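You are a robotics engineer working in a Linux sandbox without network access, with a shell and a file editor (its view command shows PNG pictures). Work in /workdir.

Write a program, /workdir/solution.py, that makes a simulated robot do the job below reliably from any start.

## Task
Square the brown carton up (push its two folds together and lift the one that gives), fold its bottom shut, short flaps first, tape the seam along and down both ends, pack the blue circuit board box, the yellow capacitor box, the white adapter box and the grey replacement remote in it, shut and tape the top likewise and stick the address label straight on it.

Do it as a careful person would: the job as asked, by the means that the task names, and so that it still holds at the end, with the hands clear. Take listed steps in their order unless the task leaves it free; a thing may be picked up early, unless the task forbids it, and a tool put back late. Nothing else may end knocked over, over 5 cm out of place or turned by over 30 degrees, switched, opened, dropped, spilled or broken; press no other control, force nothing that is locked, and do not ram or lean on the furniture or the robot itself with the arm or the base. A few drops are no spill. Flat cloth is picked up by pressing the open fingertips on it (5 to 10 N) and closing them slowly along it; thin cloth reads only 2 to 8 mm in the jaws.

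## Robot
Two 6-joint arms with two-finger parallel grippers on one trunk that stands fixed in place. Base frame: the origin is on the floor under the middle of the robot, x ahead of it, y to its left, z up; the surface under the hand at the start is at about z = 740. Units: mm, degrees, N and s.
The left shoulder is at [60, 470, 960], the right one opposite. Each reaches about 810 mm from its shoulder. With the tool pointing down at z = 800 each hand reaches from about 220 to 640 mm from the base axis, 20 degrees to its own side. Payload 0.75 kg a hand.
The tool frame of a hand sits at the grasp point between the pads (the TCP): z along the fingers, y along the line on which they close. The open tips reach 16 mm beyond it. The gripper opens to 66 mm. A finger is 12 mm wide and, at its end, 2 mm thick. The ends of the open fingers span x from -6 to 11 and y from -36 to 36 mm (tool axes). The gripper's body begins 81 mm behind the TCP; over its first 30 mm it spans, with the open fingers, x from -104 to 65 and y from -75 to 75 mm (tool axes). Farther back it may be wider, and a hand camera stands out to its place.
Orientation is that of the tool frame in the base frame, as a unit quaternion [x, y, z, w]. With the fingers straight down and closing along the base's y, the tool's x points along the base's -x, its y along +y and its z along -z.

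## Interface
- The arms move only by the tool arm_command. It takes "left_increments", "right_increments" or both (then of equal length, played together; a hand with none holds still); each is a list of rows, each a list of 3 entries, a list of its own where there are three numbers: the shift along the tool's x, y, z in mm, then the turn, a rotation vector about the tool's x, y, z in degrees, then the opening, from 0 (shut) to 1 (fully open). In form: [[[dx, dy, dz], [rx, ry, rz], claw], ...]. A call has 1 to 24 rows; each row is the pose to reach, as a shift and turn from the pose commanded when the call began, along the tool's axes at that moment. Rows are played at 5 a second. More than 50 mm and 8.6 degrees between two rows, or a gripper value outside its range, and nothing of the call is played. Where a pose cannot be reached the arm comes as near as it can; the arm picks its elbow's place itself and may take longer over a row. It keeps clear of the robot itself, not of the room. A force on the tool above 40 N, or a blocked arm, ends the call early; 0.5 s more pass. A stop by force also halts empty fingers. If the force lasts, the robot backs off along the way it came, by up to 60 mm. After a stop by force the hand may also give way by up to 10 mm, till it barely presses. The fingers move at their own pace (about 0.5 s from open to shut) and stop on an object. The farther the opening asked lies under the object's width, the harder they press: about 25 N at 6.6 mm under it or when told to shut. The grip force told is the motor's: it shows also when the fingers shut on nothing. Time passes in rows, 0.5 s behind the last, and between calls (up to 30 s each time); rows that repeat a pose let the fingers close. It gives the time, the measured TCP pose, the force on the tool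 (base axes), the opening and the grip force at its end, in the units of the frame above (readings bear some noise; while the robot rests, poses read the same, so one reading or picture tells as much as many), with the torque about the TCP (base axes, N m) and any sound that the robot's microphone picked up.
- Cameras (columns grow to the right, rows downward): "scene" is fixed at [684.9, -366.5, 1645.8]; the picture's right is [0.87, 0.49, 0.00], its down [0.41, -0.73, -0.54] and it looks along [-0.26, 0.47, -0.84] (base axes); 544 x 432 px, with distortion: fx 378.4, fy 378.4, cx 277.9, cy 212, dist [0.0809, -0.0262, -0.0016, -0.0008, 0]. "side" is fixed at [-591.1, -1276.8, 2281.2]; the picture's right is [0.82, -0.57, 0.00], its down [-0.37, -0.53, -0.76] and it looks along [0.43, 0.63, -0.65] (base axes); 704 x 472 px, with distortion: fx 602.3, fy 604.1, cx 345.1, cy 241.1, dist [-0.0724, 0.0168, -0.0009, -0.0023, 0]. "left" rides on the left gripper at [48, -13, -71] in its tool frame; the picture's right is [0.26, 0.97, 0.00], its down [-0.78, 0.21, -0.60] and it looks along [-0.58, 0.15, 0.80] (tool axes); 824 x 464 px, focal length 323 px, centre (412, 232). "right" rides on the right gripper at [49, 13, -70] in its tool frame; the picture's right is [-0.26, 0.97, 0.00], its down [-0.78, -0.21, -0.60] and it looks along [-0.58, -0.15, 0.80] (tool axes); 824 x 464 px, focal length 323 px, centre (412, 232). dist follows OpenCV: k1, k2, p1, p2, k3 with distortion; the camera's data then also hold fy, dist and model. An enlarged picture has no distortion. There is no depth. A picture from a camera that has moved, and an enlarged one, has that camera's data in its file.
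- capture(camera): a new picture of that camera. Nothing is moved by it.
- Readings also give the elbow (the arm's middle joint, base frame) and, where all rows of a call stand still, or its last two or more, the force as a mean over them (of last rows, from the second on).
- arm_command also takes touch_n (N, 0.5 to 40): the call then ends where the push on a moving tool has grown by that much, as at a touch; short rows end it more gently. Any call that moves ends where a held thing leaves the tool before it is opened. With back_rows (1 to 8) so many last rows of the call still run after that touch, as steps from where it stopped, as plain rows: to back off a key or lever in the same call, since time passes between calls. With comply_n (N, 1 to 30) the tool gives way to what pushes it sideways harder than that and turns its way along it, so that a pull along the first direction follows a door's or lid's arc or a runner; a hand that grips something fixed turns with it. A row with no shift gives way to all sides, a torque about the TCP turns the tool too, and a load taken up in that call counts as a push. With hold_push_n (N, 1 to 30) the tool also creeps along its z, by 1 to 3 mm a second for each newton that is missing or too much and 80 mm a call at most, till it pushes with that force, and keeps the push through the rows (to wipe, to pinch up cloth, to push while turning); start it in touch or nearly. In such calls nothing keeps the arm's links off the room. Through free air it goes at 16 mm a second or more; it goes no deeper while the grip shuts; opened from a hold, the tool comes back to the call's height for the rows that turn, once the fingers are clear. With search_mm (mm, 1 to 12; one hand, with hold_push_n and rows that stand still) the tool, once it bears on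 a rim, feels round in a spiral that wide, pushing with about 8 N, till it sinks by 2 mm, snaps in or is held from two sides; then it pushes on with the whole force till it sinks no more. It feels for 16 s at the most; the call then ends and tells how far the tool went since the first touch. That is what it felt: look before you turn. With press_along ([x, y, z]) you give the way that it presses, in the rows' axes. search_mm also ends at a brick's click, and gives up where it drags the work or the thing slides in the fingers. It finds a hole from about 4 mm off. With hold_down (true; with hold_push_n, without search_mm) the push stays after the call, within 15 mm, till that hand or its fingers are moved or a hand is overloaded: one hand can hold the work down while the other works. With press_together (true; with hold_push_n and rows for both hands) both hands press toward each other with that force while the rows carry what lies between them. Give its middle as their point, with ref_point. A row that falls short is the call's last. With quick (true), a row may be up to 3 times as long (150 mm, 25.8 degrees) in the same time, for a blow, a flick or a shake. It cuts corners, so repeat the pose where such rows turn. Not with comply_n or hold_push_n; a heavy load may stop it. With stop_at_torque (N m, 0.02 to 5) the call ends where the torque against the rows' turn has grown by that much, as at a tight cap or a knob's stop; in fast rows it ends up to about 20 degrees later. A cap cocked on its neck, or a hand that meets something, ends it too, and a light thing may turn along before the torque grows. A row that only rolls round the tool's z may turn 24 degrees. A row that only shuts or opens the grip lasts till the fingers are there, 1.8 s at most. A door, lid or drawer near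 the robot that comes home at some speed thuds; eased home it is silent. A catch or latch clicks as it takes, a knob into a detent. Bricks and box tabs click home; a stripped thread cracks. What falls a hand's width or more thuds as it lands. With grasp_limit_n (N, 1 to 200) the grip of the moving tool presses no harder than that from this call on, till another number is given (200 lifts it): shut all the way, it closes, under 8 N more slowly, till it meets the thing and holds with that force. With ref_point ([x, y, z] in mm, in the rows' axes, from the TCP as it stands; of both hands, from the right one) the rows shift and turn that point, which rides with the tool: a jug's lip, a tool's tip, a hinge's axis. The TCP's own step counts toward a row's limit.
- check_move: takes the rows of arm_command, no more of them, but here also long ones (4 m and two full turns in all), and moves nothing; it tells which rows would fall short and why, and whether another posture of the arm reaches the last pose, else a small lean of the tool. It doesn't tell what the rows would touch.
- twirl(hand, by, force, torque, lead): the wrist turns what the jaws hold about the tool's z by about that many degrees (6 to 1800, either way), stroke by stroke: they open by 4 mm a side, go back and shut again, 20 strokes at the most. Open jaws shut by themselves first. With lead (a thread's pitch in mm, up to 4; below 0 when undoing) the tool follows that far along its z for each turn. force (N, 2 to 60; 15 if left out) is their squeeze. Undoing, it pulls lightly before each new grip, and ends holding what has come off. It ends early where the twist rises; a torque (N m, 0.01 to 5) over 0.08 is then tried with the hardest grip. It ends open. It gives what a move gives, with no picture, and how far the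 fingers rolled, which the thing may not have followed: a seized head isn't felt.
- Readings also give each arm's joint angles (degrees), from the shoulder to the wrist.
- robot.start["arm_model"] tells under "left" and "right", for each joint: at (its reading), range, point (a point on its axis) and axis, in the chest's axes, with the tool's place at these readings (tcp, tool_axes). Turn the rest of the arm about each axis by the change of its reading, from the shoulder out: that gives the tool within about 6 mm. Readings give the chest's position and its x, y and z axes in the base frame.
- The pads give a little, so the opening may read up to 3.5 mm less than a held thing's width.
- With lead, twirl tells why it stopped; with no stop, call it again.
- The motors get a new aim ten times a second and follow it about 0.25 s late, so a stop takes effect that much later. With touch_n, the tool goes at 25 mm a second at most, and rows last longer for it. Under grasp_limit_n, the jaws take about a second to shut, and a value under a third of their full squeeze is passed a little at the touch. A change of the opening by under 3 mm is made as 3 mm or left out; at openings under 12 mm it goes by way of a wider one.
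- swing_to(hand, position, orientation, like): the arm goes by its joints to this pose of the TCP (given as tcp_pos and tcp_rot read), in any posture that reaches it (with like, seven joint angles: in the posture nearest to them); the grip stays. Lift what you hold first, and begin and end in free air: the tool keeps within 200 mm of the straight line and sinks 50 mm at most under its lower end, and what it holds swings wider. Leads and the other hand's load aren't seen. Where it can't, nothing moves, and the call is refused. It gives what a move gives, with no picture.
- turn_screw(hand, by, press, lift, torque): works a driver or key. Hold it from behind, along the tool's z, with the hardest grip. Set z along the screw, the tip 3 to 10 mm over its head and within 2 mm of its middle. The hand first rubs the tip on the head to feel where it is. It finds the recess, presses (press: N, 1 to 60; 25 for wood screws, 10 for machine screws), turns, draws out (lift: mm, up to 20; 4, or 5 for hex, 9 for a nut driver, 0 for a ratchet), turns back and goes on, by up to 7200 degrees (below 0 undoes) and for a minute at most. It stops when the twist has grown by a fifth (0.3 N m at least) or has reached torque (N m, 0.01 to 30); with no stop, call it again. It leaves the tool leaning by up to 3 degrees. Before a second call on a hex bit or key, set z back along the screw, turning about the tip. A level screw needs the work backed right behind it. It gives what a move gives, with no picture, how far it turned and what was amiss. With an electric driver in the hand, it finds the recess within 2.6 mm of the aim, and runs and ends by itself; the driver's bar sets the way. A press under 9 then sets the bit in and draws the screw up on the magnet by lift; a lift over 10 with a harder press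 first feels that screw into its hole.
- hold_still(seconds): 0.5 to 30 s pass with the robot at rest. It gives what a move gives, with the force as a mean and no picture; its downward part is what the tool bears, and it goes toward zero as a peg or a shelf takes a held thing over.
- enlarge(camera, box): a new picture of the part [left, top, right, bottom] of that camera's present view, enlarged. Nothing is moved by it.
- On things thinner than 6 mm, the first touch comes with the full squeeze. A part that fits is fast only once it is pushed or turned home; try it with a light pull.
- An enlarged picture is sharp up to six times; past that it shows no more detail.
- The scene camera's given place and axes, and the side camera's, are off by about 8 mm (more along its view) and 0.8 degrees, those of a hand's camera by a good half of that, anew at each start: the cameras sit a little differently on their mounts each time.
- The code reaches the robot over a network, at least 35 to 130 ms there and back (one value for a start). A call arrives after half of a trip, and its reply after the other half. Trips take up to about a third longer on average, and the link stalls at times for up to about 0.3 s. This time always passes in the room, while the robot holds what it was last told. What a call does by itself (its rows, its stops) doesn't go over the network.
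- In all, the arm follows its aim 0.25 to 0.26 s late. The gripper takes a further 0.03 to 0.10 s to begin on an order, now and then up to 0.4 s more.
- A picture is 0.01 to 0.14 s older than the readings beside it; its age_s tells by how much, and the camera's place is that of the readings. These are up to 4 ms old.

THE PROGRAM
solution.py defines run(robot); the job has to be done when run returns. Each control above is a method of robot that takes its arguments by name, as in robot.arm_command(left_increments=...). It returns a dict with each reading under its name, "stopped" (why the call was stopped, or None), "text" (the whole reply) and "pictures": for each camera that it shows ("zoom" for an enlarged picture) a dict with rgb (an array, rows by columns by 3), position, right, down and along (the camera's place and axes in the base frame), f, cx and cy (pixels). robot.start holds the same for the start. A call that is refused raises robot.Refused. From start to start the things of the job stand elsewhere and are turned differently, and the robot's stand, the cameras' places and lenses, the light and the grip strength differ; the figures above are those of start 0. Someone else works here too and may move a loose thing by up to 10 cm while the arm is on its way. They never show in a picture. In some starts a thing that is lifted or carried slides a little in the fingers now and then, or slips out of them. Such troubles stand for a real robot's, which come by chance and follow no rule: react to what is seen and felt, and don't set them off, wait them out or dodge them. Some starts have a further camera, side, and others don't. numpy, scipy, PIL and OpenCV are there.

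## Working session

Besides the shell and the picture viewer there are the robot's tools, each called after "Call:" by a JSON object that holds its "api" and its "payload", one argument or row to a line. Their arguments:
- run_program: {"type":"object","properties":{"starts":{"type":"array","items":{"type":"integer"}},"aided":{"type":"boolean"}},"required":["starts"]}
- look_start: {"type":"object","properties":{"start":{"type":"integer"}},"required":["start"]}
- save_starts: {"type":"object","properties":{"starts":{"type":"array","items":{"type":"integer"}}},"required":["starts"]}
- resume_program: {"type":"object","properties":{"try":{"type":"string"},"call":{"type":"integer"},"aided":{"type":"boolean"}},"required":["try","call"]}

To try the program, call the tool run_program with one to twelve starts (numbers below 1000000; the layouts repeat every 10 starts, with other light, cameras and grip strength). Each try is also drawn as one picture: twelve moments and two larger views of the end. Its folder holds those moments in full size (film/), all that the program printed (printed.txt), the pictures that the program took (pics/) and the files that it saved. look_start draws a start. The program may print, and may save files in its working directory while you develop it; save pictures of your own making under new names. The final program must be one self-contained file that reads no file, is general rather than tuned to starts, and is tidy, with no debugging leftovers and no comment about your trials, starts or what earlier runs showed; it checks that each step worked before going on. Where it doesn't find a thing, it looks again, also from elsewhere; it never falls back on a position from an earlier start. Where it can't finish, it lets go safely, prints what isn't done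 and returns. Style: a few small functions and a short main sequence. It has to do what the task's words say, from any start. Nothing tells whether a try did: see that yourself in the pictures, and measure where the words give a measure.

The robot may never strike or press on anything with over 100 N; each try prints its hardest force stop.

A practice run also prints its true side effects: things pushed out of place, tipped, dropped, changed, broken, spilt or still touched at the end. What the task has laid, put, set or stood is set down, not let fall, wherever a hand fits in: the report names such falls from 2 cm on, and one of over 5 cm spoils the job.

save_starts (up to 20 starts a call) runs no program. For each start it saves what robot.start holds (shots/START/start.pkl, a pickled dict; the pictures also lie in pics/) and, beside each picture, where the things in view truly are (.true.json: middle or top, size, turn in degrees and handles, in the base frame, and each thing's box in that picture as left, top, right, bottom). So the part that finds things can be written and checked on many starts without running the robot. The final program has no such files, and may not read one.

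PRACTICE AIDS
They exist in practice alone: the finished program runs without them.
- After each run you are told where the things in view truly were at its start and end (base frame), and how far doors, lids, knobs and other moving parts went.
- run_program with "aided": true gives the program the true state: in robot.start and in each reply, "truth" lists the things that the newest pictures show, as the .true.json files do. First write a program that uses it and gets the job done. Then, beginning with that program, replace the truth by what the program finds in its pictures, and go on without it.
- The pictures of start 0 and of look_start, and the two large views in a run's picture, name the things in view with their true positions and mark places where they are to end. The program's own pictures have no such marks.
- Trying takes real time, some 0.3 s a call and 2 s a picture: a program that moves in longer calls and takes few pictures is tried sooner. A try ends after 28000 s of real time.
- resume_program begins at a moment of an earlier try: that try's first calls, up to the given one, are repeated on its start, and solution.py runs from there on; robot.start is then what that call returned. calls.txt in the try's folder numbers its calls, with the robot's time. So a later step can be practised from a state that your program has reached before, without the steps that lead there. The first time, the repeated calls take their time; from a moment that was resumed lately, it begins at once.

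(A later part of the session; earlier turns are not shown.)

Call:
{"api": "run_program", "payload": {
  "starts": [82,83,84,85,86,87,88,89,90,91,92,93],
  "aided": false
}}

```text
start 82: the program ran to its end; ended at 2219 s after 960 calls; force stops 0; side effects: none; picture: runs/085_start82/film.png
truly, at the start (base frame, mm): brown carton middle [502.0, 225.0, 742.0], turned -111.0 degrees; blue circuit board box middle [407.0, 483.0, 753.0], turned -96.0 degrees; brown carton inside top [460.0, 241.0, 818.0], turned -111.0 degrees; yellow capacitor box middle [521.0, 541.0, 755.0], turned 51.0 degrees; white adapter box middle [526.0, 425.0, 757.0], turned -94.0 degrees; grey replacement remote middle [469.0, -316.0, 749.0], turned 173.0 degrees; address label middle [679.0, 530.0, 815.0], turned -93.0 degrees; brown carton back bottom flap middle [366.0, 116.0, 751.0], turned to 0.0 degrees (shut 90.0, open 0.0); brown carton back wall middle [449.0, 85.0, 751.0], turned to 178.0 degrees (shut 90.0, open 0.0); brown carton back top flap middle [532.0, 53.0, 751.0], turned to 0.0 degrees (shut 90.0, open 0.0); brown carton front bottom flap middle [419.0, 256.0, 742.0], turned to 0.0 degrees (shut 90.0, open 0.0); red tape gun middle [502.0, -151.0, 769.0], turned 0.0 degrees; brown carton left bottom flap middle [435.0, 288.0, 748.0], turned to 0.0 degrees (shut 90.0, open 0.0); brown carton left wall middle [514.0, 258.0, 748.0], turned to 2.0 degrees (shut 90.0, open 0.0); brown carton front top flap middle [585.0, 193.0, 742.0], turned to 0.0 degrees (shut 90.0, open 0.0); brown carton left top flap middle [594.0, 228.0, 748.0], turned to 0.0 degrees (shut 90.0, open 0.0)
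truly, at the end (base frame, mm): brown carton middle [448.0, 49.0, 792.0], turned -179.0 degrees; blue circuit board box middle [444.0, 130.0, 756.0], turned -89.0 degrees; brown carton inside top [447.0, 126.0, 748.0], turned -179.0 degrees; yellow capacitor box middle [512.0, 130.0, 762.0], turned 90.0 degrees; white adapter box middle [372.0, 127.0, 764.0], turned -89.0 degrees; grey replacement remote middle [451.0, 119.0, 789.0], turned -178.0 degrees; address label middle [448.0, 98.0, 845.0], turned -90.0 degrees; brown carton back top flap middle [440.0, 165.0, 843.0], turned to 90.1 degrees (shut 90.0, open 0.0); brown carton right top flap middle [370.0, 127.0, 839.0], turned to 89.9 degrees (shut 90.0, open 0.0); green polish jar middle [372.0, -538.0, 769.0], turned -90.0 degrees; brown carton back wall middle [440.0, 203.0, 792.0], turned to 92.5 degrees (shut 90.0, open 0.0); red screen brush middle [368.0, -478.0, 785.0], turned -90.0 degrees; brown carton left top flap middle [518.0, 126.0, 839.0], turned to 89.9 degrees (shut 90.0, open 0.0); brown carton front top flap middle [448.0, 88.0, 843.0], turned to 90.2 degrees (shut 90.0, open 0.0); brown carton right wall middle [332.0, 125.0, 792.0], turned to 87.5 degrees (shut 90.0, open 0.0); brown carton back bottom flap middle [440.0, 165.0, 742.0], turned to 90.0 degrees (shut 90.0, open 0.0)
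truly, parts that move: brown carton back bottom flap turns from 90 (shut) to 0 (open) degrees: 0 at the start, -2.7 to 90.4 on the way, 90 at the end; brown carton back wall turns from 90 (shut) to 0 (open) degrees: 178 at the start, 45 to 178 on the way, 92.5 at the end; brown carton back top flap turns from 90 (shut) to 0 (open) degrees: 0 at the start, -94 to 90.3 on the way, 90.1 at the end; brown carton front bottom flap turns from 90 (shut) to 0 (open) degrees: 0 at the start, -1.5 to 90.4 on the way, 90 at the end; brown carton left bottom flap turns from 90 (shut) to 0 (open) degrees: 0 at the start, -0.8 to 148.6 on the way, 89.7 at the end; brown carton left wall turns from 90 (shut) to 0 (open) degrees: 2 at the start, 2 to 135 on the way, 87.5 at the end; brown carton front top flap turns from 90 (shut) to 0 (open) degrees: 0 at the start, -93.9 to 90.3 on the way, 90.2 at the end; brown carton left top flap turns from 90 (shut) to 0 (open) degrees: 0 at the start, -65.4 to 122.5 on the way, 89.9 at the end
clear_gun_away: stopped in row 7 (right hand): the held thing left the tool
pack: the remote is not seen in the carton
The carton is packed, taped and labelled.

start 83: the program ran to its end; ended at 2079 s after 886 calls; force stops 1, the hardest at 40 N; side effects: none; picture: runs/085_start83/film.png
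truly, at the start (base frame, mm): brown carton middle [421.0, 206.0, 742.0], turned -83.0 degrees; blue circuit board box middle [354.0, 543.0, 753.0], turned 30.0 degrees; brown carton inside top [376.0, 201.0, 818.0], turned -83.0 degrees; yellow capacitor box middle [340.0, 414.0, 755.0], turned -103.0 degrees; white adapter box middle [496.0, 416.0, 757.0], turned -49.0 degrees; grey replacement remote middle [451.0, -303.0, 749.0], turned -15.0 degrees; address label middle [614.0, 496.0, 815.0], turned -73.0 degrees; brown carton back bottom flap middle [350.0, 47.0, 751.0], turned to 0.0 degrees (shut 90.0, open 0.0); brown carton back wall middle [438.0, 57.0, 751.0], turned to 178.0 degrees (shut 90.0, open 0.0); brown carton front bottom flap middle [333.0, 196.0, 742.0], turned to 0.0 degrees (shut 90.0, open 0.0); brown carton left bottom flap middle [332.0, 231.0, 748.0], turned to 0.0 degrees (shut 90.0, open 0.0); brown carton left wall middle [417.0, 241.0, 748.0], turned to 2.0 degrees (shut 90.0, open 0.0); red tape gun middle [466.0, -152.0, 769.0], turned 0.0 degrees; brown carton back top flap middle [526.0, 68.0, 751.0], turned to 0.0 degrees (shut 90.0, open 0.0); brown carton left top flap middle [501.0, 251.0, 748.0], turned to 0.0 degrees (shut 90.0, open 0.0); brown carton front top flap middle [509.0, 217.0, 742.0], turned to 0.0 degrees (shut 90.0, open 0.0)
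truly, at the end (base frame, mm): brown carton middle [445.0, 44.0, 792.0], turned 180.0 degrees; blue circuit board box middle [442.0, 122.0, 756.0], turned 90.0 degrees; brown carton inside top [445.0, 121.0, 748.0], turned 180.0 degrees; yellow capacitor box middle [517.0, 118.0, 762.0], turned -90.0 degrees; white adapter box middle [370.0, 124.0, 764.0], turned -93.0 degrees; grey replacement remote middle [438.0, 113.0, 789.0], turned -2.0 degrees; address label middle [447.0, 88.0, 845.0], turned -91.0 degrees; brown carton back top flap middle [440.0, 159.0, 843.0], turned to 90.1 degrees (shut 90.0, open 0.0); green polish jar middle [322.0, -538.0, 769.0], turned -90.0 degrees; red screen brush middle [318.0, -478.0, 785.0], turned -90.0 degrees; brown carton right top flap middle [369.0, 123.0, 839.0], turned to 89.9 degrees (shut 90.0, open 0.0); brown carton back wall middle [440.0, 198.0, 792.0], turned to 92.4 degrees (shut 90.0, open 0.0); brown carton front top flap middle [445.0, 82.0, 843.0], turned to 90.2 degrees (shut 90.0, open 0.0); brown carton left top flap middle [516.0, 119.0, 839.0], turned to 89.9 degrees (shut 90.0, open 0.0); brown carton right wall middle [330.0, 122.0, 792.0], turned to 87.6 degrees (shut 90.0, open 0.0); brown carton back bottom flap middle [440.0, 159.0, 742.0], turned to 90.0 degrees (shut 90.0, open 0.0)
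truly, parts that move: brown carton back bottom flap turns from 90 (shut) to 0 (open) degrees: 0 at the start, -2.7 to 90.4 on the way, 90 at the end; brown carton back wall turns from 90 (shut) to 0 (open) degrees: 178 at the start, 45 to 178 on the way, 92.4 at the end; brown carton front bottom flap turns from 90 (shut) to 0 (open) degrees: 0 at the start, -1.5 to 90.4 on the way, 90 at the end; brown carton left bottom flap turns from 90 (shut) to 0 (open) degrees: 0 at the start, -0.1 to 150 on the way, 89.7 at the end; brown carton left wall turns from 90 (shut) to 0 (open) degrees: 2 at the start, 2 to 135 on the way, 87.6 at the end; brown carton back top flap turns from 90 (shut) to 0 (open) degrees: 0 at the start, -93.9 to 90.7 on the way, 90.1 at the end; brown carton left top flap turns from 90 (shut) to 0 (open) degrees: 0 at the start, -72.3 to 122.9 on the way, 89.9 at the end; brown carton front top flap turns from 90 (shut) to 0 (open) degrees: 0 at the start, -95.8 to 90.3 on the way, 90.2 at the end
The carton is packed, taped and labelled.

start 84: the program ran to its end; ended at 2011 s after 881 calls; force stops 0; side effects: none; picture: runs/085_start84/film.png
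truly, at the start (base frame, mm): brown carton middle [345.0, 217.0, 742.0], turned -85.0 degrees; blue circuit board box middle [347.0, 505.0, 753.0], turned 112.0 degrees; brown carton inside top [301.0, 213.0, 818.0], turned -85.0 degrees; yellow capacitor box middle [499.0, 377.0, 755.0], turned 68.0 degrees; white adapter box middle [491.0, 510.0, 757.0], turned -87.0 degrees; grey replacement remote middle [446.0, -278.0, 749.0], turned -151.0 degrees; address label middle [638.0, 473.0, 815.0], turned -58.0 degrees; brown carton back bottom flap middle [270.0, 60.0, 751.0], turned to 0.0 degrees (shut 90.0, open 0.0); brown carton right bottom flap middle [277.0, 25.0, 744.0], turned to -0.0 degrees (shut 90.0, open 0.0); brown carton back wall middle [359.0, 68.0, 751.0], turned to 178.0 degrees (shut 90.0, open 0.0); brown carton right wall middle [362.0, 33.0, 744.0], turned to 2.0 degrees (shut 90.0, open 0.0); brown carton back top flap middle [447.0, 76.0, 751.0], turned to 0.0 degrees (shut 90.0, open 0.0); brown carton front bottom flap middle [257.0, 209.0, 742.0], turned to 0.0 degrees (shut 90.0, open 0.0); red tape gun middle [414.0, -108.0, 769.0], turned -6.0 degrees; brown carton left bottom flap middle [258.0, 245.0, 748.0], turned to 0.0 degrees (shut 90.0, open 0.0); brown carton left wall middle [342.0, 252.0, 748.0], turned to 2.0 degrees (shut 90.0, open 0.0)
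truly, at the end (base frame, mm): brown carton middle [452.0, 48.0, 792.0], turned -179.0 degrees; blue circuit board box middle [451.0, 129.0, 756.0], turned 90.0 degrees; brown carton inside top [451.0, 125.0, 748.0], turned -179.0 degrees; white adapter box middle [379.0, 124.0, 764.0], turned -90.0 degrees; grey replacement remote middle [456.0, 116.0, 789.0], turned -179.0 degrees; address label middle [455.0, 94.0, 845.0], turned -89.0 degrees; brown carton back top flap middle [450.0, 164.0, 843.0], turned to 90.1 degrees (shut 90.0, open 0.0); green polish jar middle [272.0, -538.0, 769.0], turned -90.0 degrees; red screen brush middle [268.0, -478.0, 785.0], turned -90.0 degrees; brown carton right top flap middle [377.0, 125.0, 839.0], turned to 89.9 degrees (shut 90.0, open 0.0); brown carton back wall middle [449.0, 202.0, 792.0], turned to 90.6 degrees (shut 90.0, open 0.0); brown carton left top flap middle [524.0, 126.0, 839.0], turned to 89.9 degrees (shut 90.0, open 0.0); brown carton front top flap middle [452.0, 87.0, 843.0], turned to 90.2 degrees (shut 90.0, open 0.0); brown carton right wall middle [339.0, 124.0, 792.0], turned to 89.4 degrees (shut 90.0, open 0.0); brown carton back bottom flap middle [450.0, 164.0, 742.0], turned to 90.0 degrees (shut 90.0, open 0.0); screen care caddy middle [452.0, -465.0, 755.0], turned -90.0 degrees
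truly, parts that move: brown carton back bottom flap turns from 90 (shut) to 0 (open) degrees: 0 at the start, -2.5 to 90.5 on the way, 90 at the end; brown carton right bottom flap turns from 90 (shut) to 0 (open) degrees: -0 at the start, -0 to 152.8 on the way, 89.7 at the end; brown carton back wall turns from 90 (shut) to 0 (open) degrees: 178 at the start, 45 to 178 on the way, 90.6 at the end; brown carton right wall turns from 90 (shut) to 0 (open) degrees: 2 at the start, 2 to 135 on the way, 89.4 at the end; brown carton back top flap turns from 90 (shut) to 0 (open) degrees: 0 at the start, -94.6 to 91.3 on the way, 90.1 at the end; brown carton front bottom flap turns from 90 (shut) to 0 (open) degrees: 0 at the start, -1.5 to 90.5 on the way, 90 at the end; brown carton left bottom flap turns from 90 (shut) to 0 (open) degrees: 0 at the start, 0 to 147.7 on the way, 89.7 at the end; brown carton left wall turns from 90 (shut) to 0 (open) degrees: 2 at the start, 2 to 135 on the way, 89.4 at the end
The carton is packed, taped and labelled.

start 85: the program ran to its end; ended at 2105 s after 891 calls; force stops 0; side effects: none; picture: runs/085_start85/film.png
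truly, at the start (base frame, mm): brown carton middle [492.0, 212.0, 742.0], turned -87.0 degrees; blue circuit board box middle [491.0, 544.0, 753.0], turned 179.0 degrees; brown carton inside top [448.0, 209.0, 818.0], turned -87.0 degrees; yellow capacitor box middle [354.0, 436.0, 755.0], turned 43.0 degrees; white adapter box middle [509.0, 400.0, 757.0], turned -35.0 degrees; grey replacement remote middle [486.0, -249.0, 749.0], turned -179.0 degrees; address label middle [654.0, 465.0, 815.0], turned -111.0 degrees; brown carton back bottom flap middle [411.0, 57.0, 751.0], turned to 0.0 degrees (shut 90.0, open 0.0); brown carton right bottom flap middle [417.0, 22.0, 744.0], turned to -0.0 degrees (shut 90.0, open 0.0); red tape gun middle [462.0, -118.0, 769.0], turned 9.0 degrees; brown carton back wall middle [500.0, 62.0, 751.0], turned to 178.0 degrees (shut 90.0, open 0.0); brown carton front bottom flap middle [403.0, 207.0, 742.0], turned to 0.0 degrees (shut 90.0, open 0.0); brown carton left bottom flap middle [405.0, 242.0, 748.0], turned to 0.0 degrees (shut 90.0, open 0.0); brown carton left wall middle [490.0, 247.0, 748.0], turned to 2.0 degrees (shut 90.0, open 0.0); brown carton back top flap middle [588.0, 66.0, 751.0], turned to 0.0 degrees (shut 90.0, open 0.0); brown carton right top flap middle [586.0, 31.0, 744.0], turned to -0.0 degrees (shut 90.0, open 0.0)
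truly, at the end (base frame, mm): brown carton middle [455.0, 46.0, 792.0], turned -180.0 degrees; blue circuit board box middle [451.0, 125.0, 756.0], turned 90.0 degrees; brown carton inside top [455.0, 123.0, 748.0], turned -180.0 degrees; yellow capacitor box middle [522.0, 128.0, 762.0], turned 89.0 degrees; white adapter box middle [380.0, 127.0, 764.0], turned -91.0 degrees; grey replacement remote middle [459.0, 114.0, 789.0], turned -179.0 degrees; address label middle [455.0, 90.0, 845.0], turned -90.0 degrees; brown carton back top flap middle [449.0, 162.0, 843.0], turned to 90.1 degrees (shut 90.0, open 0.0); brown carton right top flap middle [378.0, 124.0, 839.0], turned to 89.9 degrees (shut 90.0, open 0.0); brown carton back wall middle [449.0, 200.0, 792.0], turned to 92.4 degrees (shut 90.0, open 0.0); brown carton front top flap middle [455.0, 85.0, 843.0], turned to 90.2 degrees (shut 90.0, open 0.0); brown carton left top flap middle [526.0, 122.0, 839.0], turned to 89.9 degrees (shut 90.0, open 0.0); brown carton right wall middle [340.0, 123.0, 792.0], turned to 87.6 degrees (shut 90.0, open 0.0); brown carton back bottom flap middle [449.0, 162.0, 742.0], turned to 90.0 degrees (shut 90.0, open 0.0); brown carton right bottom flap middle [378.0, 124.0, 745.0], turned to 89.7 degrees (shut 90.0, open 0.0); brown carton left wall middle [564.0, 124.0, 792.0], turned to 87.6 degrees (shut 90.0, open 0.0)
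truly, parts that move: brown carton back bottom flap turns from 90 (shut) to 0 (open) degrees: 0 at the start, -2.5 to 90.4 on the way, 90 at the end; brown carton right bottom flap turns from 90 (shut) to 0 (open) degrees: -0 at the start, -0 to 152.3 on the way, 89.7 at the end; brown carton back wall turns from 90 (shut) to 0 (open) degrees: 178 at the start, 45 to 178 on the way, 92.4 at the end; brown carton front bottom flap turns from 90 (shut) to 0 (open) degrees: 0 at the start, -1.5 to 90.4 on the way, 90 at the end; brown carton left bottom flap turns from 90 (shut) to 0 (open) degrees: 0 at the start, -0.6 to 148.7 on the way, 89.7 at the end; brown carton left wall turns from 90 (shut) to 0 (open) degrees: 2 at the start, 2 to 135 on the way, 87.6 at the end; brown carton back top flap turns from 90 (shut) to 0 (open) degrees: 0 at the start, -92.7 to 90.7 on the way, 90.1 at the end; brown carton right top flap turns from 90 (shut) to 0 (open) degrees: -0 at the start, -68.9 to 119.9 on the way, 89.9 at the end
The carton is packed, taped and labelled.

start 86: the program ran to its end; ended at 2066 s after 909 calls; force stops 0; side effects: none; picture: runs/085_start86/film.png
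truly, at the start (base frame, mm): blue circuit board box middle [369.0, 466.0, 753.0], turned -83.0 degrees; brown carton inside top [478.0, 229.0, 818.0], turned -96.0 degrees; yellow capacitor box middle [471.0, 470.0, 755.0], turned -104.0 degrees; white adapter box middle [558.0, 489.0, 757.0], turned -82.0 degrees; grey replacement remote middle [599.0, -285.0, 749.0], turned -13.0 degrees; address label middle [665.0, 526.0, 815.0], turned -114.0 degrees; brown carton right bottom flap middle [420.0, 49.0, 744.0], turned to -0.0 degrees (shut 90.0, open 0.0); brown carton back bottom flap middle [419.0, 84.0, 751.0], turned to 0.0 degrees (shut 90.0, open 0.0); brown carton right wall middle [504.0, 40.0, 744.0], turned to 2.0 degrees (shut 90.0, open 0.0); brown carton back wall middle [508.0, 76.0, 751.0], turned to 178.0 degrees (shut 90.0, open 0.0); brown carton front bottom flap middle [434.0, 233.0, 742.0], turned to 0.0 degrees (shut 90.0, open 0.0); red tape gun middle [512.0, -129.0, 769.0], turned -13.0 degrees; brown carton left bottom flap middle [441.0, 268.0, 748.0], turned to 0.0 degrees (shut 90.0, open 0.0); brown carton back top flap middle [596.0, 67.0, 751.0], turned to 0.0 degrees (shut 90.0, open 0.0); brown carton left wall middle [525.0, 260.0, 748.0], turned to 2.0 degrees (shut 90.0, open 0.0); brown carton front top flap middle [610.0, 216.0, 742.0], turned to 0.0 degrees (shut 90.0, open 0.0)
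truly, at the end (base frame, mm): brown carton middle [454.0, 44.0, 792.0], turned 179.0 degrees; blue circuit board box middle [448.0, 123.0, 756.0], turned -91.0 degrees; brown carton inside top [455.0, 120.0, 748.0], turned 179.0 degrees; white adapter box middle [377.0, 138.0, 764.0], turned -94.0 degrees; grey replacement remote middle [446.0, 112.0, 789.0], turned -1.0 degrees; address label middle [457.0, 89.0, 845.0], turned -90.0 degrees; brown carton back top flap middle [452.0, 159.0, 843.0], turned to 90.1 degrees (shut 90.0, open 0.0); brown carton right top flap middle [380.0, 122.0, 839.0], turned to 89.9 degrees (shut 90.0, open 0.0); green polish jar middle [372.0, -538.0, 769.0], turned -90.0 degrees; brown carton back wall middle [452.0, 197.0, 792.0], turned to 91.6 degrees (shut 90.0, open 0.0); red screen brush middle [368.0, -478.0, 785.0], turned -90.0 degrees; brown carton front top flap middle [455.0, 82.0, 843.0], turned to 90.2 degrees (shut 90.0, open 0.0); brown carton left top flap middle [527.0, 119.0, 839.0], turned to 89.9 degrees (shut 90.0, open 0.0); brown carton right wall middle [341.0, 122.0, 792.0], turned to 88.4 degrees (shut 90.0, open 0.0); brown carton back bottom flap middle [452.0, 159.0, 742.0], turned to 90.0 degrees (shut 90.0, open 0.0); brown carton right bottom flap middle [380.0, 122.0, 745.0], turned to 89.7 degrees (shut 90.0, open 0.0)
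truly, parts that move: brown carton right bottom flap turns from 90 (shut) to 0 (open) degrees: -0 at the start, -0 to 153.3 on the way, 89.7 at the end; brown carton back bottom flap turns from 90 (shut) to 0 (open) degrees: 0 at the start, -2.5 to 90.5 on the way, 90 at the end; brown carton right wall turns from 90 (shut) to 0 (open) degrees: 2 at the start, 2 to 135 on the way, 88.4 at the end; brown carton back wall turns from 90 (shut) to 0 (open) degrees: 178 at the start, 45 to 178 on the way, 91.6 at the end; brown carton front bottom flap turns from 90 (shut) to 0 (open) degrees: 0 at the start, -1.5 to 90.4 on the way, 90 at the end; brown carton left bottom flap turns from 90 (shut) to 0 (open) degrees: 0 at the start, -1.5 to 145.6 on the way, 89.7 at the end; brown carton back top flap turns from 90 (shut) to 0 (open) degrees: 0 at the start, -91.1 to 90.3 on the way, 90.1 at the end; brown carton left wall turns from 90 (shut) to 0 (open) degrees: 2 at the start, 2 to 135 on the way, 88.4 at the end
The carton is packed, taped and labelled.

start 87: the program ran to its end; ended at 2005 s after 869 calls; force stops 0; side effects: none; picture: runs/085_start87/film.png
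truly, at the start (base frame, mm): brown carton middle [452.0, 243.0, 742.0], turned -83.0 degrees; blue circuit board box middle [336.0, 538.0, 753.0], turned 1.0 degrees; brown carton inside top [408.0, 238.0, 818.0], turned -83.0 degrees; yellow capacitor box middle [385.0, 432.0, 755.0], turned 24.0 degrees; white adapter box middle [535.0, 427.0, 757.0], turned -117.0 degrees; grey replacement remote middle [392.0, -286.0, 749.0], turned -144.0 degrees; address label middle [645.0, 498.0, 815.0], turned -76.0 degrees; brown carton back bottom flap middle [382.0, 84.0, 751.0], turned to 0.0 degrees (shut 90.0, open 0.0); brown carton right bottom flap middle [390.0, 50.0, 744.0], turned to -0.0 degrees (shut 90.0, open 0.0); brown carton back wall middle [470.0, 95.0, 751.0], turned to 178.0 degrees (shut 90.0, open 0.0); brown carton right wall middle [475.0, 60.0, 744.0], turned to 2.0 degrees (shut 90.0, open 0.0); brown carton front bottom flap middle [364.0, 233.0, 742.0], turned to 0.0 degrees (shut 90.0, open 0.0); red tape gun middle [439.0, -129.0, 769.0], turned -5.0 degrees; brown carton left bottom flap middle [364.0, 268.0, 748.0], turned to 0.0 degrees (shut 90.0, open 0.0); brown carton right top flap middle [559.0, 70.0, 744.0], turned to -0.0 degrees (shut 90.0, open 0.0); brown carton back top flap middle [558.0, 105.0, 751.0], turned to 0.0 degrees (shut 90.0, open 0.0)
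truly, at the end (base frame, mm): brown carton middle [456.0, 47.0, 792.0], turned -180.0 degrees; blue circuit board box middle [452.0, 126.0, 756.0], turned -90.0 degrees; brown carton inside top [455.0, 123.0, 748.0], turned -180.0 degrees; yellow capacitor box middle [524.0, 123.0, 762.0], turned -89.0 degrees; white adapter box middle [381.0, 126.0, 764.0], turned -90.0 degrees; grey replacement remote middle [457.0, 118.0, 789.0], turned 180.0 degrees; address label middle [457.0, 87.0, 845.0], turned -90.0 degrees; brown carton back top flap middle [450.0, 162.0, 843.0], turned to 90.1 degrees (shut 90.0, open 0.0); green polish jar middle [322.0, -538.0, 769.0], turned -90.0 degrees; red screen brush middle [318.0, -478.0, 785.0], turned -90.0 degrees; brown carton right top flap middle [379.0, 124.0, 839.0], turned to 89.9 degrees (shut 90.0, open 0.0); brown carton back wall middle [450.0, 200.0, 792.0], turned to 92.1 degrees (shut 90.0, open 0.0); brown carton front top flap middle [456.0, 85.0, 843.0], turned to 90.2 degrees (shut 90.0, open 0.0); brown carton left top flap middle [526.0, 123.0, 839.0], turned to 89.9 degrees (shut 90.0, open 0.0); brown carton right wall middle [341.0, 123.0, 792.0], turned to 87.9 degrees (shut 90.0, open 0.0); brown carton back bottom flap middle [450.0, 162.0, 742.0], turned to 90.0 degrees (shut 90.0, open 0.0)
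truly, parts that move: brown carton back bottom flap turns from 90 (shut) to 0 (open) degrees: 0 at the start, -2.5 to 90.4 on the way, 90 at the end; brown carton right bottom flap turns from 90 (shut) to 0 (open) degrees: -0 at the start, -0 to 152.6 on the way, 89.7 at the end; brown carton back wall turns from 90 (shut) to 0 (open) degrees: 178 at the start, 45 to 178 on the way, 92.1 at the end; brown carton right wall turns from 90 (shut) to 0 (open) degrees: 2 at the start, 2 to 135 on the way, 87.9 at the end; brown carton front bottom flap turns from 90 (shut) to 0 (open) degrees: 0 at the start, -1.5 to 90.4 on the way, 90 at the end; brown carton left bottom flap turns from 90 (shut) to 0 (open) degrees: 0 at the start, 0 to 143.3 on the way, 89.7 at the end; brown carton right top flap turns from 90 (shut) to 0 (open) degrees: -0 at the start, -66 to 119.9 on the way, 89.9 at the end; brown carton back top flap turns from 90 (shut) to 0 (open) degrees: 0 at the start, -91.9 to 90.3 on the way, 90.1 at the end
The carton is packed, taped and labelled.

start 88: the program ran to its end; ended at 2207 s after 942 calls; force stops 0; side effects: none; picture: runs/085_start88/film.png
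truly, at the start (base frame, mm): brown carton middle [412.0, 220.0, 742.0], turned -91.0 degrees; blue circuit board box middle [409.0, 531.0, 753.0], turned -24.0 degrees; brown carton inside top [367.0, 221.0, 818.0], turned -91.0 degrees; yellow capacitor box middle [395.0, 392.0, 755.0], turned -31.0 degrees; white adapter box middle [513.0, 410.0, 757.0], turned -62.0 degrees; grey replacement remote middle [383.0, -254.0, 749.0], turned 172.0 degrees; address label middle [653.0, 489.0, 815.0], turned -105.0 degrees; brown carton back bottom flap middle [321.0, 71.0, 751.0], turned to 0.0 degrees (shut 90.0, open 0.0); brown carton right bottom flap middle [325.0, 36.0, 744.0], turned to -0.0 degrees (shut 90.0, open 0.0); brown carton back wall middle [410.0, 70.0, 751.0], turned to 178.0 degrees (shut 90.0, open 0.0); brown carton right wall middle [410.0, 35.0, 744.0], turned to 2.0 degrees (shut 90.0, open 0.0); brown carton front bottom flap middle [323.0, 221.0, 742.0], turned to 0.0 degrees (shut 90.0, open 0.0); brown carton right top flap middle [494.0, 34.0, 744.0], turned to -0.0 degrees (shut 90.0, open 0.0); brown carton back top flap middle [499.0, 69.0, 751.0], turned to 0.0 degrees (shut 90.0, open 0.0); brown carton left bottom flap middle [327.0, 256.0, 748.0], turned to 0.0 degrees (shut 90.0, open 0.0); red tape gun middle [442.0, -139.0, 769.0], turned 0.0 degrees
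truly, at the end (base frame, mm): brown carton middle [460.0, 43.0, 792.0], turned 180.0 degrees; blue circuit board box middle [455.0, 124.0, 756.0], turned -90.0 degrees; brown carton inside top [460.0, 120.0, 748.0], turned 180.0 degrees; yellow capacitor box middle [523.0, 123.0, 762.0], turned -90.0 degrees; white adapter box middle [386.0, 120.0, 764.0], turned -92.0 degrees; grey replacement remote middle [463.0, 109.0, 789.0], turned 180.0 degrees; address label middle [460.0, 91.0, 845.0], turned -90.0 degrees; brown carton back top flap middle [454.0, 159.0, 843.0], turned to 90.0 degrees (shut 90.0, open 0.0); brown carton right top flap middle [383.0, 122.0, 839.0], turned to 89.9 degrees (shut 90.0, open 0.0); red screen brush middle [318.0, -478.0, 785.0], turned -90.0 degrees; brown carton back wall middle [454.0, 197.0, 792.0], turned to 92.4 degrees (shut 90.0, open 0.0); brown carton front top flap middle [460.0, 81.0, 843.0], turned to 90.2 degrees (shut 90.0, open 0.0); brown carton left top flap middle [530.0, 118.0, 839.0], turned to 89.9 degrees (shut 90.0, open 0.0); brown carton right wall middle [345.0, 120.0, 792.0], turned to 87.6 degrees (shut 90.0, open 0.0); brown carton back bottom flap middle [454.0, 159.0, 742.0], turned to 90.0 degrees (shut 90.0, open 0.0); brown carton left wall middle [569.0, 120.0, 792.0], turned to 87.6 degrees (shut 90.0, open 0.0)
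truly, parts that move: brown carton back bottom flap turns from 90 (shut) to 0 (open) degrees: 0 at the start, -2.5 to 90.4 on the way, 90 at the end; brown carton right bottom flap turns from 90 (shut) to 0 (open) degrees: -0 at the start, -0 to 152.8 on the way, 89.7 at the end; brown carton back wall turns from 90 (shut) to 0 (open) degrees: 178 at the start, 45 to 178 on the way, 92.4 at the end; brown carton right wall turns from 90 (shut) to 0 (open) degrees: 2 at the start, 2 to 135 on the way, 87.6 at the end; brown carton front bottom flap turns from 90 (shut) to 0 (open) degrees: 0 at the start, -1.5 to 90.4 on the way, 90 at the end; brown carton right top flap turns from 90 (shut) to 0 (open) degrees: -0 at the start, -72.5 to 119.9 on the way, 89.9 at the end; brown carton back top flap turns from 90 (shut) to 0 (open) degrees: 0 at the start, -93.8 to 90.3 on the way, 90 at the end; brown carton left bottom flap turns from 90 (shut) to 0 (open) degrees: 0 at the start, 0 to 148.6 on the way, 89.7 at the end
pack: the remote is not seen in the carton
The carton is packed, taped and labelled.

start 89: the program ran to its end; ended at 2127 s after 943 calls; force stops 0; side effects: none; picture: runs/085_start89/film.png
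truly, at the start (base frame, mm): blue circuit board box middle [363.0, 502.0, 753.0], turned -114.0 degrees; brown carton inside top [457.0, 215.0, 818.0], turned -90.0 degrees; yellow capacitor box middle [492.0, 550.0, 755.0], turned -37.0 degrees; white adapter box middle [484.0, 421.0, 757.0], turned -75.0 degrees; grey replacement remote middle [468.0, -314.0, 749.0], turned 9.0 degrees; address label middle [672.0, 475.0, 815.0], turned -90.0 degrees; brown carton back bottom flap middle [413.0, 65.0, 751.0], turned to 0.0 degrees (shut 90.0, open 0.0); brown carton right bottom flap middle [417.0, 30.0, 744.0], turned to -0.0 degrees (shut 90.0, open 0.0); brown carton front bottom flap middle [413.0, 215.0, 742.0], turned to 0.0 degrees (shut 90.0, open 0.0); brown carton back wall middle [502.0, 65.0, 751.0], turned to 178.0 degrees (shut 90.0, open 0.0); brown carton right wall middle [502.0, 30.0, 744.0], turned to 2.0 degrees (shut 90.0, open 0.0); brown carton left bottom flap middle [417.0, 250.0, 748.0], turned to 0.0 degrees (shut 90.0, open 0.0); brown carton left wall middle [502.0, 250.0, 748.0], turned to 2.0 degrees (shut 90.0, open 0.0); red tape gun middle [511.0, -140.0, 769.0], turned 0.0 degrees; brown carton back top flap middle [591.0, 65.0, 751.0], turned to 0.0 degrees (shut 90.0, open 0.0); brown carton front top flap middle [591.0, 215.0, 742.0], turned to 0.0 degrees (shut 90.0, open 0.0)
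truly, at the end (base frame, mm): brown carton middle [455.0, 46.0, 792.0], turned -180.0 degrees; blue circuit board box middle [450.0, 123.0, 756.0], turned -90.0 degrees; brown carton inside top [455.0, 123.0, 748.0], turned -180.0 degrees; white adapter box middle [378.0, 119.0, 764.0], turned -91.0 degrees; grey replacement remote middle [446.0, 111.0, 789.0], turned 1.0 degrees; address label middle [458.0, 84.0, 845.0], turned -93.0 degrees; brown carton back top flap middle [449.0, 161.0, 843.0], turned to 90.1 degrees (shut 90.0, open 0.0); brown carton right top flap middle [378.0, 124.0, 839.0], turned to 89.9 degrees (shut 90.0, open 0.0); green polish jar middle [372.0, -538.0, 769.0], turned -90.0 degrees; brown carton back wall middle [449.0, 199.0, 792.0], turned to 92.2 degrees (shut 90.0, open 0.0); red screen brush middle [368.0, -478.0, 785.0], turned -90.0 degrees; brown carton left top flap middle [526.0, 122.0, 839.0], turned to 89.9 degrees (shut 90.0, open 0.0); brown carton front top flap middle [455.0, 84.0, 843.0], turned to 90.2 degrees (shut 90.0, open 0.0); brown carton right wall middle [340.0, 122.0, 792.0], turned to 87.8 degrees (shut 90.0, open 0.0); brown carton back bottom flap middle [449.0, 161.0, 742.0], turned to 90.0 degrees (shut 90.0, open 0.0); brown carton right bottom flap middle [378.0, 124.0, 745.0], turned to 89.7 degrees (shut 90.0, open 0.0)
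truly, parts that move: brown carton back bottom flap turns from 90 (shut) to 0 (open) degrees: 0 at the start, -2.9 to 90.4 on the way, 90 at the end; brown carton right bottom flap turns from 90 (shut) to 0 (open) degrees: -0 at the start, -0 to 152.6 on the way, 89.7 at the end; brown carton front bottom flap turns from 90 (shut) to 0 (open) degrees: 0 at the start, -1.5 to 90.4 on the way, 90 at the end; brown carton back wall turns from 90 (shut) to 0 (open) degrees: 178 at the start, 45 to 178 on the way, 92.2 at the end; brown carton right wall turns from 90 (shut) to 0 (open) degrees: 2 at the start, 2 to 135 on the way, 87.8 at the end; brown carton left bottom flap turns from 90 (shut) to 0 (open) degrees: 0 at the start, -0.7 to 146 on the way, 89.7 at the end; brown carton left wall turns from 90 (shut) to 0 (open) degrees: 2 at the start, 2 to 135 on the way, 87.8 at the end; brown carton back top flap turns from 90 (shut) to 0 (open) degrees: 0 at the start, -92.2 to 90.3 on the way, 90.1 at the end
pack: the remote is not seen in the carton
The carton is packed, taped and labelled.

start 90: the program ran to its end; ended at 1982 s after 851 calls; force stops 0; side effects: none; picture: runs/085_start90/film.png
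truly, at the start (base frame, mm): brown carton middle [383.0, 173.0, 742.0], turned -71.0 degrees; blue circuit board box middle [421.0, 536.0, 753.0], turned 1.0 degrees; brown carton inside top [341.0, 158.0, 818.0], turned -71.0 degrees; yellow capacitor box middle [404.0, 434.0, 755.0], turned -85.0 degrees; white adapter box middle [517.0, 406.0, 757.0], turned -98.0 degrees; grey replacement remote middle [389.0, -308.0, 749.0], turned -174.0 degrees; address label middle [603.0, 457.0, 815.0], turned -85.0 degrees; brown carton back bottom flap middle [348.0, 2.0, 751.0], turned to 0.0 degrees (shut 90.0, open 0.0); brown carton front bottom flap middle [299.0, 144.0, 742.0], turned to 0.0 degrees (shut 90.0, open 0.0); brown carton back wall middle [432.0, 31.0, 751.0], turned to 178.0 degrees (shut 90.0, open 0.0); brown carton left bottom flap middle [292.0, 178.0, 748.0], turned to 0.0 degrees (shut 90.0, open 0.0); brown carton left wall middle [372.0, 206.0, 748.0], turned to 2.0 degrees (shut 90.0, open 0.0); brown carton back top flap middle [516.0, 60.0, 751.0], turned to 0.0 degrees (shut 90.0, open 0.0); red tape gun middle [474.0, -123.0, 769.0], turned -7.0 degrees; brown carton left top flap middle [452.0, 233.0, 748.0], turned to 0.0 degrees (shut 90.0, open 0.0); brown carton front top flap middle [468.0, 201.0, 742.0], turned to 0.0 degrees (shut 90.0, open 0.0)
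truly, at the end (base frame, mm): brown carton middle [455.0, 48.0, 792.0], turned 180.0 degrees; blue circuit board box middle [454.0, 125.0, 756.0], turned -90.0 degrees; brown carton inside top [455.0, 125.0, 748.0], turned 180.0 degrees; yellow capacitor box middle [525.0, 127.0, 762.0], turned -88.0 degrees; white adapter box middle [379.0, 140.0, 764.0], turned -86.0 degrees; grey replacement remote middle [458.0, 115.0, 789.0], turned 180.0 degrees; address label middle [457.0, 93.0, 845.0], turned -91.0 degrees; brown carton back top flap middle [450.0, 163.0, 843.0], turned to 90.1 degrees (shut 90.0, open 0.0); brown carton right top flap middle [379.0, 126.0, 839.0], turned to 89.9 degrees (shut 90.0, open 0.0); red screen brush middle [318.0, -478.0, 785.0], turned -90.0 degrees; brown carton back wall middle [450.0, 201.0, 792.0], turned to 92.0 degrees (shut 90.0, open 0.0); brown carton front top flap middle [455.0, 86.0, 843.0], turned to 90.2 degrees (shut 90.0, open 0.0); brown carton left top flap middle [526.0, 123.0, 839.0], turned to 89.9 degrees (shut 90.0, open 0.0); brown carton right wall middle [341.0, 125.0, 792.0], turned to 88.0 degrees (shut 90.0, open 0.0); brown carton back bottom flap middle [450.0, 163.0, 742.0], turned to 90.0 degrees (shut 90.0, open 0.0); brown carton left wall middle [564.0, 125.0, 792.0], turned to 88.0 degrees (shut 90.0, open 0.0)
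truly, parts that move: brown carton back bottom flap turns from 90 (shut) to 0 (open) degrees: 0 at the start, -2.5 to 90.4 on the way, 90 at the end; brown carton front bottom flap turns from 90 (shut) to 0 (open) degrees: 0 at the start, -1.5 to 90.4 on the way, 90 at the end; brown carton back wall turns from 90 (shut) to 0 (open) degrees: 178 at the start, 45 to 178 on the way, 92 at the end; brown carton left bottom flap turns from 90 (shut) to 0 (open) degrees: 0 at the start, 0 to 148.9 on the way, 89.7 at the end; brown carton left wall turns from 90 (shut) to 0 (open) degrees: 2 at the start, 2 to 135 on the way, 88 at the end; brown carton back top flap turns from 90 (shut) to 0 (open) degrees: 0 at the start, -92.9 to 90.3 on the way, 90.1 at the end; brown carton left top flap turns from 90 (shut) to 0 (open) degrees: 0 at the start, -69.3 to 122.5 on the way, 89.9 at the end; brown carton front top flap turns from 90 (shut) to 0 (open) degrees: 0 at the start, -92 to 90.3 on the way, 90.2 at the end
The carton is packed, taped and labelled.

start 91: the program ran to its end; ended at 2194 s after 942 calls; force stops 1, the hardest at 40 N; side effects: none; picture: runs/085_start91/film.png
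truly, at the start (base frame, mm): brown carton middle [434.0, 219.0, 742.0], turned -74.0 degrees; blue circuit board box middle [374.0, 432.0, 753.0], turned -88.0 degrees; brown carton inside top [391.0, 206.0, 818.0], turned -74.0 degrees; yellow capacitor box middle [481.0, 403.0, 755.0], turned 22.0 degrees; white adapter box middle [512.0, 499.0, 757.0], turned 14.0 degrees; grey replacement remote middle [482.0, -283.0, 749.0], turned -173.0 degrees; address label middle [688.0, 493.0, 815.0], turned -123.0 degrees; brown carton back bottom flap middle [391.0, 50.0, 751.0], turned to 0.0 degrees (shut 90.0, open 0.0); brown carton right bottom flap middle [405.0, 17.0, 744.0], turned to -0.0 degrees (shut 90.0, open 0.0); brown carton back wall middle [477.0, 75.0, 751.0], turned to 178.0 degrees (shut 90.0, open 0.0); brown carton front bottom flap middle [349.0, 194.0, 742.0], turned to 0.0 degrees (shut 90.0, open 0.0); brown carton right wall middle [487.0, 41.0, 744.0], turned to 2.0 degrees (shut 90.0, open 0.0); brown carton left bottom flap middle [343.0, 228.0, 748.0], turned to 0.0 degrees (shut 90.0, open 0.0); brown carton left wall middle [424.0, 253.0, 748.0], turned to 2.0 degrees (shut 90.0, open 0.0); red tape gun middle [497.0, -148.0, 769.0], turned 11.0 degrees; brown carton back top flap middle [562.0, 100.0, 751.0], turned to 0.0 degrees (shut 90.0, open 0.0)
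truly, at the end (base frame, mm): brown carton middle [447.0, 46.0, 792.0], turned 180.0 degrees; blue circuit board box middle [444.0, 119.0, 756.0], turned -89.0 degrees; brown carton inside top [448.0, 123.0, 748.0], turned 180.0 degrees; yellow capacitor box middle [513.0, 119.0, 762.0], turned -88.0 degrees; white adapter box middle [377.0, 118.0, 764.0], turned -90.0 degrees; grey replacement remote middle [454.0, 108.0, 789.0], turned -180.0 degrees; address label middle [448.0, 90.0, 845.0], turned -91.0 degrees; brown carton back top flap middle [442.0, 162.0, 843.0], turned to 90.1 degrees (shut 90.0, open 0.0); brown carton right top flap middle [371.0, 125.0, 839.0], turned to 89.9 degrees (shut 90.0, open 0.0); brown carton back wall middle [442.0, 200.0, 792.0], turned to 92.4 degrees (shut 90.0, open 0.0); green polish jar middle [372.0, -538.0, 769.0], turned -90.0 degrees; red screen brush middle [368.0, -478.0, 785.0], turned -90.0 degrees; brown carton front top flap middle [447.0, 84.0, 843.0], turned to 90.2 degrees (shut 90.0, open 0.0); brown carton left top flap middle [518.0, 121.0, 839.0], turned to 89.9 degrees (shut 90.0, open 0.0); brown carton right wall middle [333.0, 123.0, 792.0], turned to 87.6 degrees (shut 90.0, open 0.0); brown carton back bottom flap middle [442.0, 162.0, 742.0], turned to 90.0 degrees (shut 90.0, open 0.0)
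truly, parts that move: brown carton back bottom flap turns from 90 (shut) to 0 (open) degrees: 0 at the start, -2.4 to 90.4 on the way, 90 at the end; brown carton right bottom flap turns from 90 (shut) to 0 (open) degrees: -0 at the start, -0 to 153.4 on the way, 89.7 at the end; brown carton back wall turns from 90 (shut) to 0 (open) degrees: 178 at the start, 45 to 178 on the way, 92.4 at the end; brown carton front bottom flap turns from 90 (shut) to 0 (open) degrees: 0 at the start, -1.5 to 90.4 on the way, 90 at the end; brown carton right wall turns from 90 (shut) to 0 (open) degrees: 2 at the start, 2 to 135 on the way, 87.6 at the end; brown carton left bottom flap turns from 90 (shut) to 0 (open) degrees: 0 at the start, 0 to 148.3 on the way, 89.7 at the end; brown carton left wall turns from 90 (shut) to 0 (open) degrees: 2 at the start, 2 to 135 on the way, 87.6 at the end; brown carton back top flap turns from 90 (shut) to 0 (open) degrees: 0 at the start, -97 to 90.7 on the way, 90.1 at the end
pack: the remote is not seen in the carton
The carton is packed, taped and labelled.

start 92: the program ran to its end; ended at 2194 s after 939 calls; force stops 0; side effects: none; picture: runs/085_start92/film.png
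truly, at the start (base frame, mm): blue circuit board box middle [407.0, 483.0, 753.0], turned -96.0 degrees; brown carton inside top [460.0, 241.0, 818.0], turned -111.0 degrees; yellow capacitor box middle [521.0, 541.0, 755.0], turned 51.0 degrees; white adapter box middle [526.0, 425.0, 757.0], turned -94.0 degrees; grey replacement remote middle [469.0, -316.0, 749.0], turned 173.0 degrees; address label middle [679.0, 530.0, 815.0], turned -93.0 degrees; brown carton right bottom flap middle [357.0, 82.0, 744.0], turned to -0.0 degrees (shut 90.0, open 0.0); brown carton back bottom flap middle [366.0, 116.0, 751.0], turned to 0.0 degrees (shut 90.0, open 0.0); brown carton back wall middle [449.0, 85.0, 751.0], turned to 178.0 degrees (shut 90.0, open 0.0); brown carton right top flap middle [516.0, 22.0, 744.0], turned to -0.0 degrees (shut 90.0, open 0.0); brown carton left bottom flap middle [435.0, 288.0, 748.0], turned to 0.0 degrees (shut 90.0, open 0.0); brown carton back top flap middle [532.0, 53.0, 751.0], turned to 0.0 degrees (shut 90.0, open 0.0); brown carton front bottom flap middle [419.0, 256.0, 742.0], turned to 0.0 degrees (shut 90.0, open 0.0); red tape gun middle [502.0, -151.0, 769.0], turned 0.0 degrees; brown carton left wall middle [514.0, 258.0, 748.0], turned to 2.0 degrees (shut 90.0, open 0.0); brown carton front top flap middle [585.0, 193.0, 742.0], turned to 0.0 degrees (shut 90.0, open 0.0)
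truly, at the end (base frame, mm): brown carton middle [449.0, 48.0, 792.0], turned -179.0 degrees; blue circuit board box middle [445.0, 130.0, 756.0], turned -89.0 degrees; brown carton inside top [448.0, 125.0, 748.0], turned -179.0 degrees; yellow capacitor box middle [519.0, 129.0, 762.0], turned 89.0 degrees; white adapter box middle [374.0, 126.0, 764.0], turned -90.0 degrees; grey replacement remote middle [449.0, 117.0, 789.0], turned -179.0 degrees; address label middle [449.0, 97.0, 845.0], turned -92.0 degrees; brown carton back top flap middle [442.0, 163.0, 843.0], turned to 90.1 degrees (shut 90.0, open 0.0); green polish jar middle [372.0, -538.0, 769.0], turned -90.0 degrees; brown carton right top flap middle [372.0, 125.0, 839.0], turned to 89.9 degrees (shut 90.0, open 0.0); red screen brush middle [368.0, -478.0, 785.0], turned -90.0 degrees; brown carton back wall middle [441.0, 201.0, 792.0], turned to 92.5 degrees (shut 90.0, open 0.0); brown carton front top flap middle [449.0, 86.0, 843.0], turned to 90.2 degrees (shut 90.0, open 0.0); brown carton left top flap middle [519.0, 124.0, 839.0], turned to 89.9 degrees (shut 90.0, open 0.0); brown carton right wall middle [333.0, 123.0, 792.0], turned to 87.5 degrees (shut 90.0, open 0.0); brown carton back bottom flap middle [442.0, 163.0, 742.0], turned to 90.0 degrees (shut 90.0, open 0.0)
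truly, parts that move: brown carton right bottom flap turns from 90 (shut) to 0 (open) degrees: -0 at the start, -0 to 151.6 on the way, 89.7 at the end; brown carton back bottom flap turns from 90 (shut) to 0 (open) degrees: 0 at the start, -3 to 90.4 on the way, 90 at the end; brown carton back wall turns from 90 (shut) to 0 (open) degrees: 178 at the start, 45 to 178 on the way, 92.5 at the end; brown carton right top flap turns from 90 (shut) to 0 (open) degrees: -0 at the start, -68.5 to 119.8 on the way, 89.9 at the end; brown carton left bottom flap turns from 90 (shut) to 0 (open) degrees: 0 at the start, 0 to 146.7 on the way, 89.7 at the end; brown carton back top flap turns from 90 (shut) to 0 (open) degrees: 0 at the start, -91.5 to 90.3 on the way, 90.1 at the end; brown carton front bottom flap turns from 90 (shut) to 0 (open) degrees: 0 at the start, -1.5 to 90.4 on the way, 90 at the end; brown carton left wall turns from 90 (shut) to 0 (open) degrees: 2 at the start, 2 to 135 on the way, 87.5 at the end
pack: the remote is not seen in the carton
The carton is packed, taped and labelled.

start 93: the program ran to its end; ended at 2118 s after 909 calls; force stops 0; side effects: none; picture: runs/085_start93/film.png
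truly, at the start (base frame, mm): brown carton middle [421.0, 206.0, 742.0], turned -83.0 degrees; blue circuit board box middle [354.0, 543.0, 753.0], turned 30.0 degrees; brown carton inside top [376.0, 201.0, 818.0], turned -83.0 degrees; yellow capacitor box middle [340.0, 414.0, 755.0], turned -103.0 degrees; white adapter box middle [496.0, 416.0, 757.0], turned -49.0 degrees; grey replacement remote middle [451.0, -303.0, 749.0], turned -15.0 degrees; address label middle [614.0, 496.0, 815.0], turned -73.0 degrees; brown carton back bottom flap middle [350.0, 47.0, 751.0], turned to 0.0 degrees (shut 90.0, open 0.0); brown carton right bottom flap middle [358.0, 13.0, 744.0], turned to -0.0 degrees (shut 90.0, open 0.0); brown carton back wall middle [438.0, 57.0, 751.0], turned to 178.0 degrees (shut 90.0, open 0.0); brown carton right wall middle [442.0, 22.0, 744.0], turned to 2.0 degrees (shut 90.0, open 0.0); brown carton front bottom flap middle [333.0, 196.0, 742.0], turned to 0.0 degrees (shut 90.0, open 0.0); brown carton left bottom flap middle [332.0, 231.0, 748.0], turned to 0.0 degrees (shut 90.0, open 0.0); brown carton back top flap middle [526.0, 68.0, 751.0], turned to 0.0 degrees (shut 90.0, open 0.0); brown carton right top flap middle [527.0, 32.0, 744.0], turned to -0.0 degrees (shut 90.0, open 0.0); brown carton left wall middle [417.0, 241.0, 748.0], turned to 2.0 degrees (shut 90.0, open 0.0)
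truly, at the end (base frame, mm): brown carton middle [449.0, 41.0, 792.0], turned 180.0 degrees; brown carton inside top [449.0, 118.0, 748.0], turned 180.0 degrees; white adapter box middle [375.0, 120.0, 764.0], turned -90.0 degrees; grey replacement remote middle [442.0, 110.0, 789.0], turned 0.0 degrees; address label middle [453.0, 87.0, 845.0], turned -90.0 degrees; brown carton back top flap middle [443.0, 157.0, 843.0], turned to 90.1 degrees (shut 90.0, open 0.0); green polish jar middle [322.0, -538.0, 769.0], turned -90.0 degrees; red screen brush middle [318.0, -478.0, 785.0], turned -90.0 degrees; brown carton right top flap middle [372.0, 120.0, 839.0], turned to 89.9 degrees (shut 90.0, open 0.0); brown carton back wall middle [443.0, 195.0, 792.0], turned to 92.4 degrees (shut 90.0, open 0.0); brown carton left top flap middle [520.0, 116.0, 839.0], turned to 89.9 degrees (shut 90.0, open 0.0); brown carton front top flap middle [449.0, 80.0, 843.0], turned to 90.2 degrees (shut 90.0, open 0.0); brown carton right wall middle [334.0, 119.0, 792.0], turned to 87.6 degrees (shut 90.0, open 0.0); brown carton back bottom flap middle [443.0, 157.0, 742.0], turned to 90.0 degrees (shut 90.0, open 0.0); brown carton right bottom flap middle [372.0, 120.0, 745.0], turned to 89.7 degrees (shut 90.0, open 0.0); brown carton left wall middle [558.0, 118.0, 792.0], turned to 87.6 degrees (shut 90.0, open 0.0)
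truly, parts that move: brown carton back bottom flap turns from 90 (shut) to 0 (open) degrees: 0 at the start, -2.5 to 90.4 on the way, 90 at the end; brown carton right bottom flap turns from 90 (shut) to 0 (open) degrees: -0 at the start, -0 to 153.3 on the way, 89.7 at the end; brown carton back wall turns from 90 (shut) to 0 (open) degrees: 178 at the start, 45 to 178 on the way, 92.4 at the end; brown carton right wall turns from 90 (shut) to 0 (open) degrees: 2 at the start, 2 to 135 on the way, 87.6 at the end; brown carton front bottom flap turns from 90 (shut) to 0 (open) degrees: 0 at the start, -1.5 to 90.4 on the way, 90 at the end; brown carton left bottom flap turns from 90 (shut) to 0 (open) degrees: 0 at the start, 0 to 147.7 on the way, 89.7 at the end; brown carton back top flap turns from 90 (shut) to 0 (open) degrees: 0 at the start, -92.2 to 90.3 on the way, 90.1 at the end; brown carton right top flap turns from 90 (shut) to 0 (open) degrees: -0 at the start, -66.8 to 119.8 on the way, 89.9 at the end
The carton is packed, taped and labelled.
```

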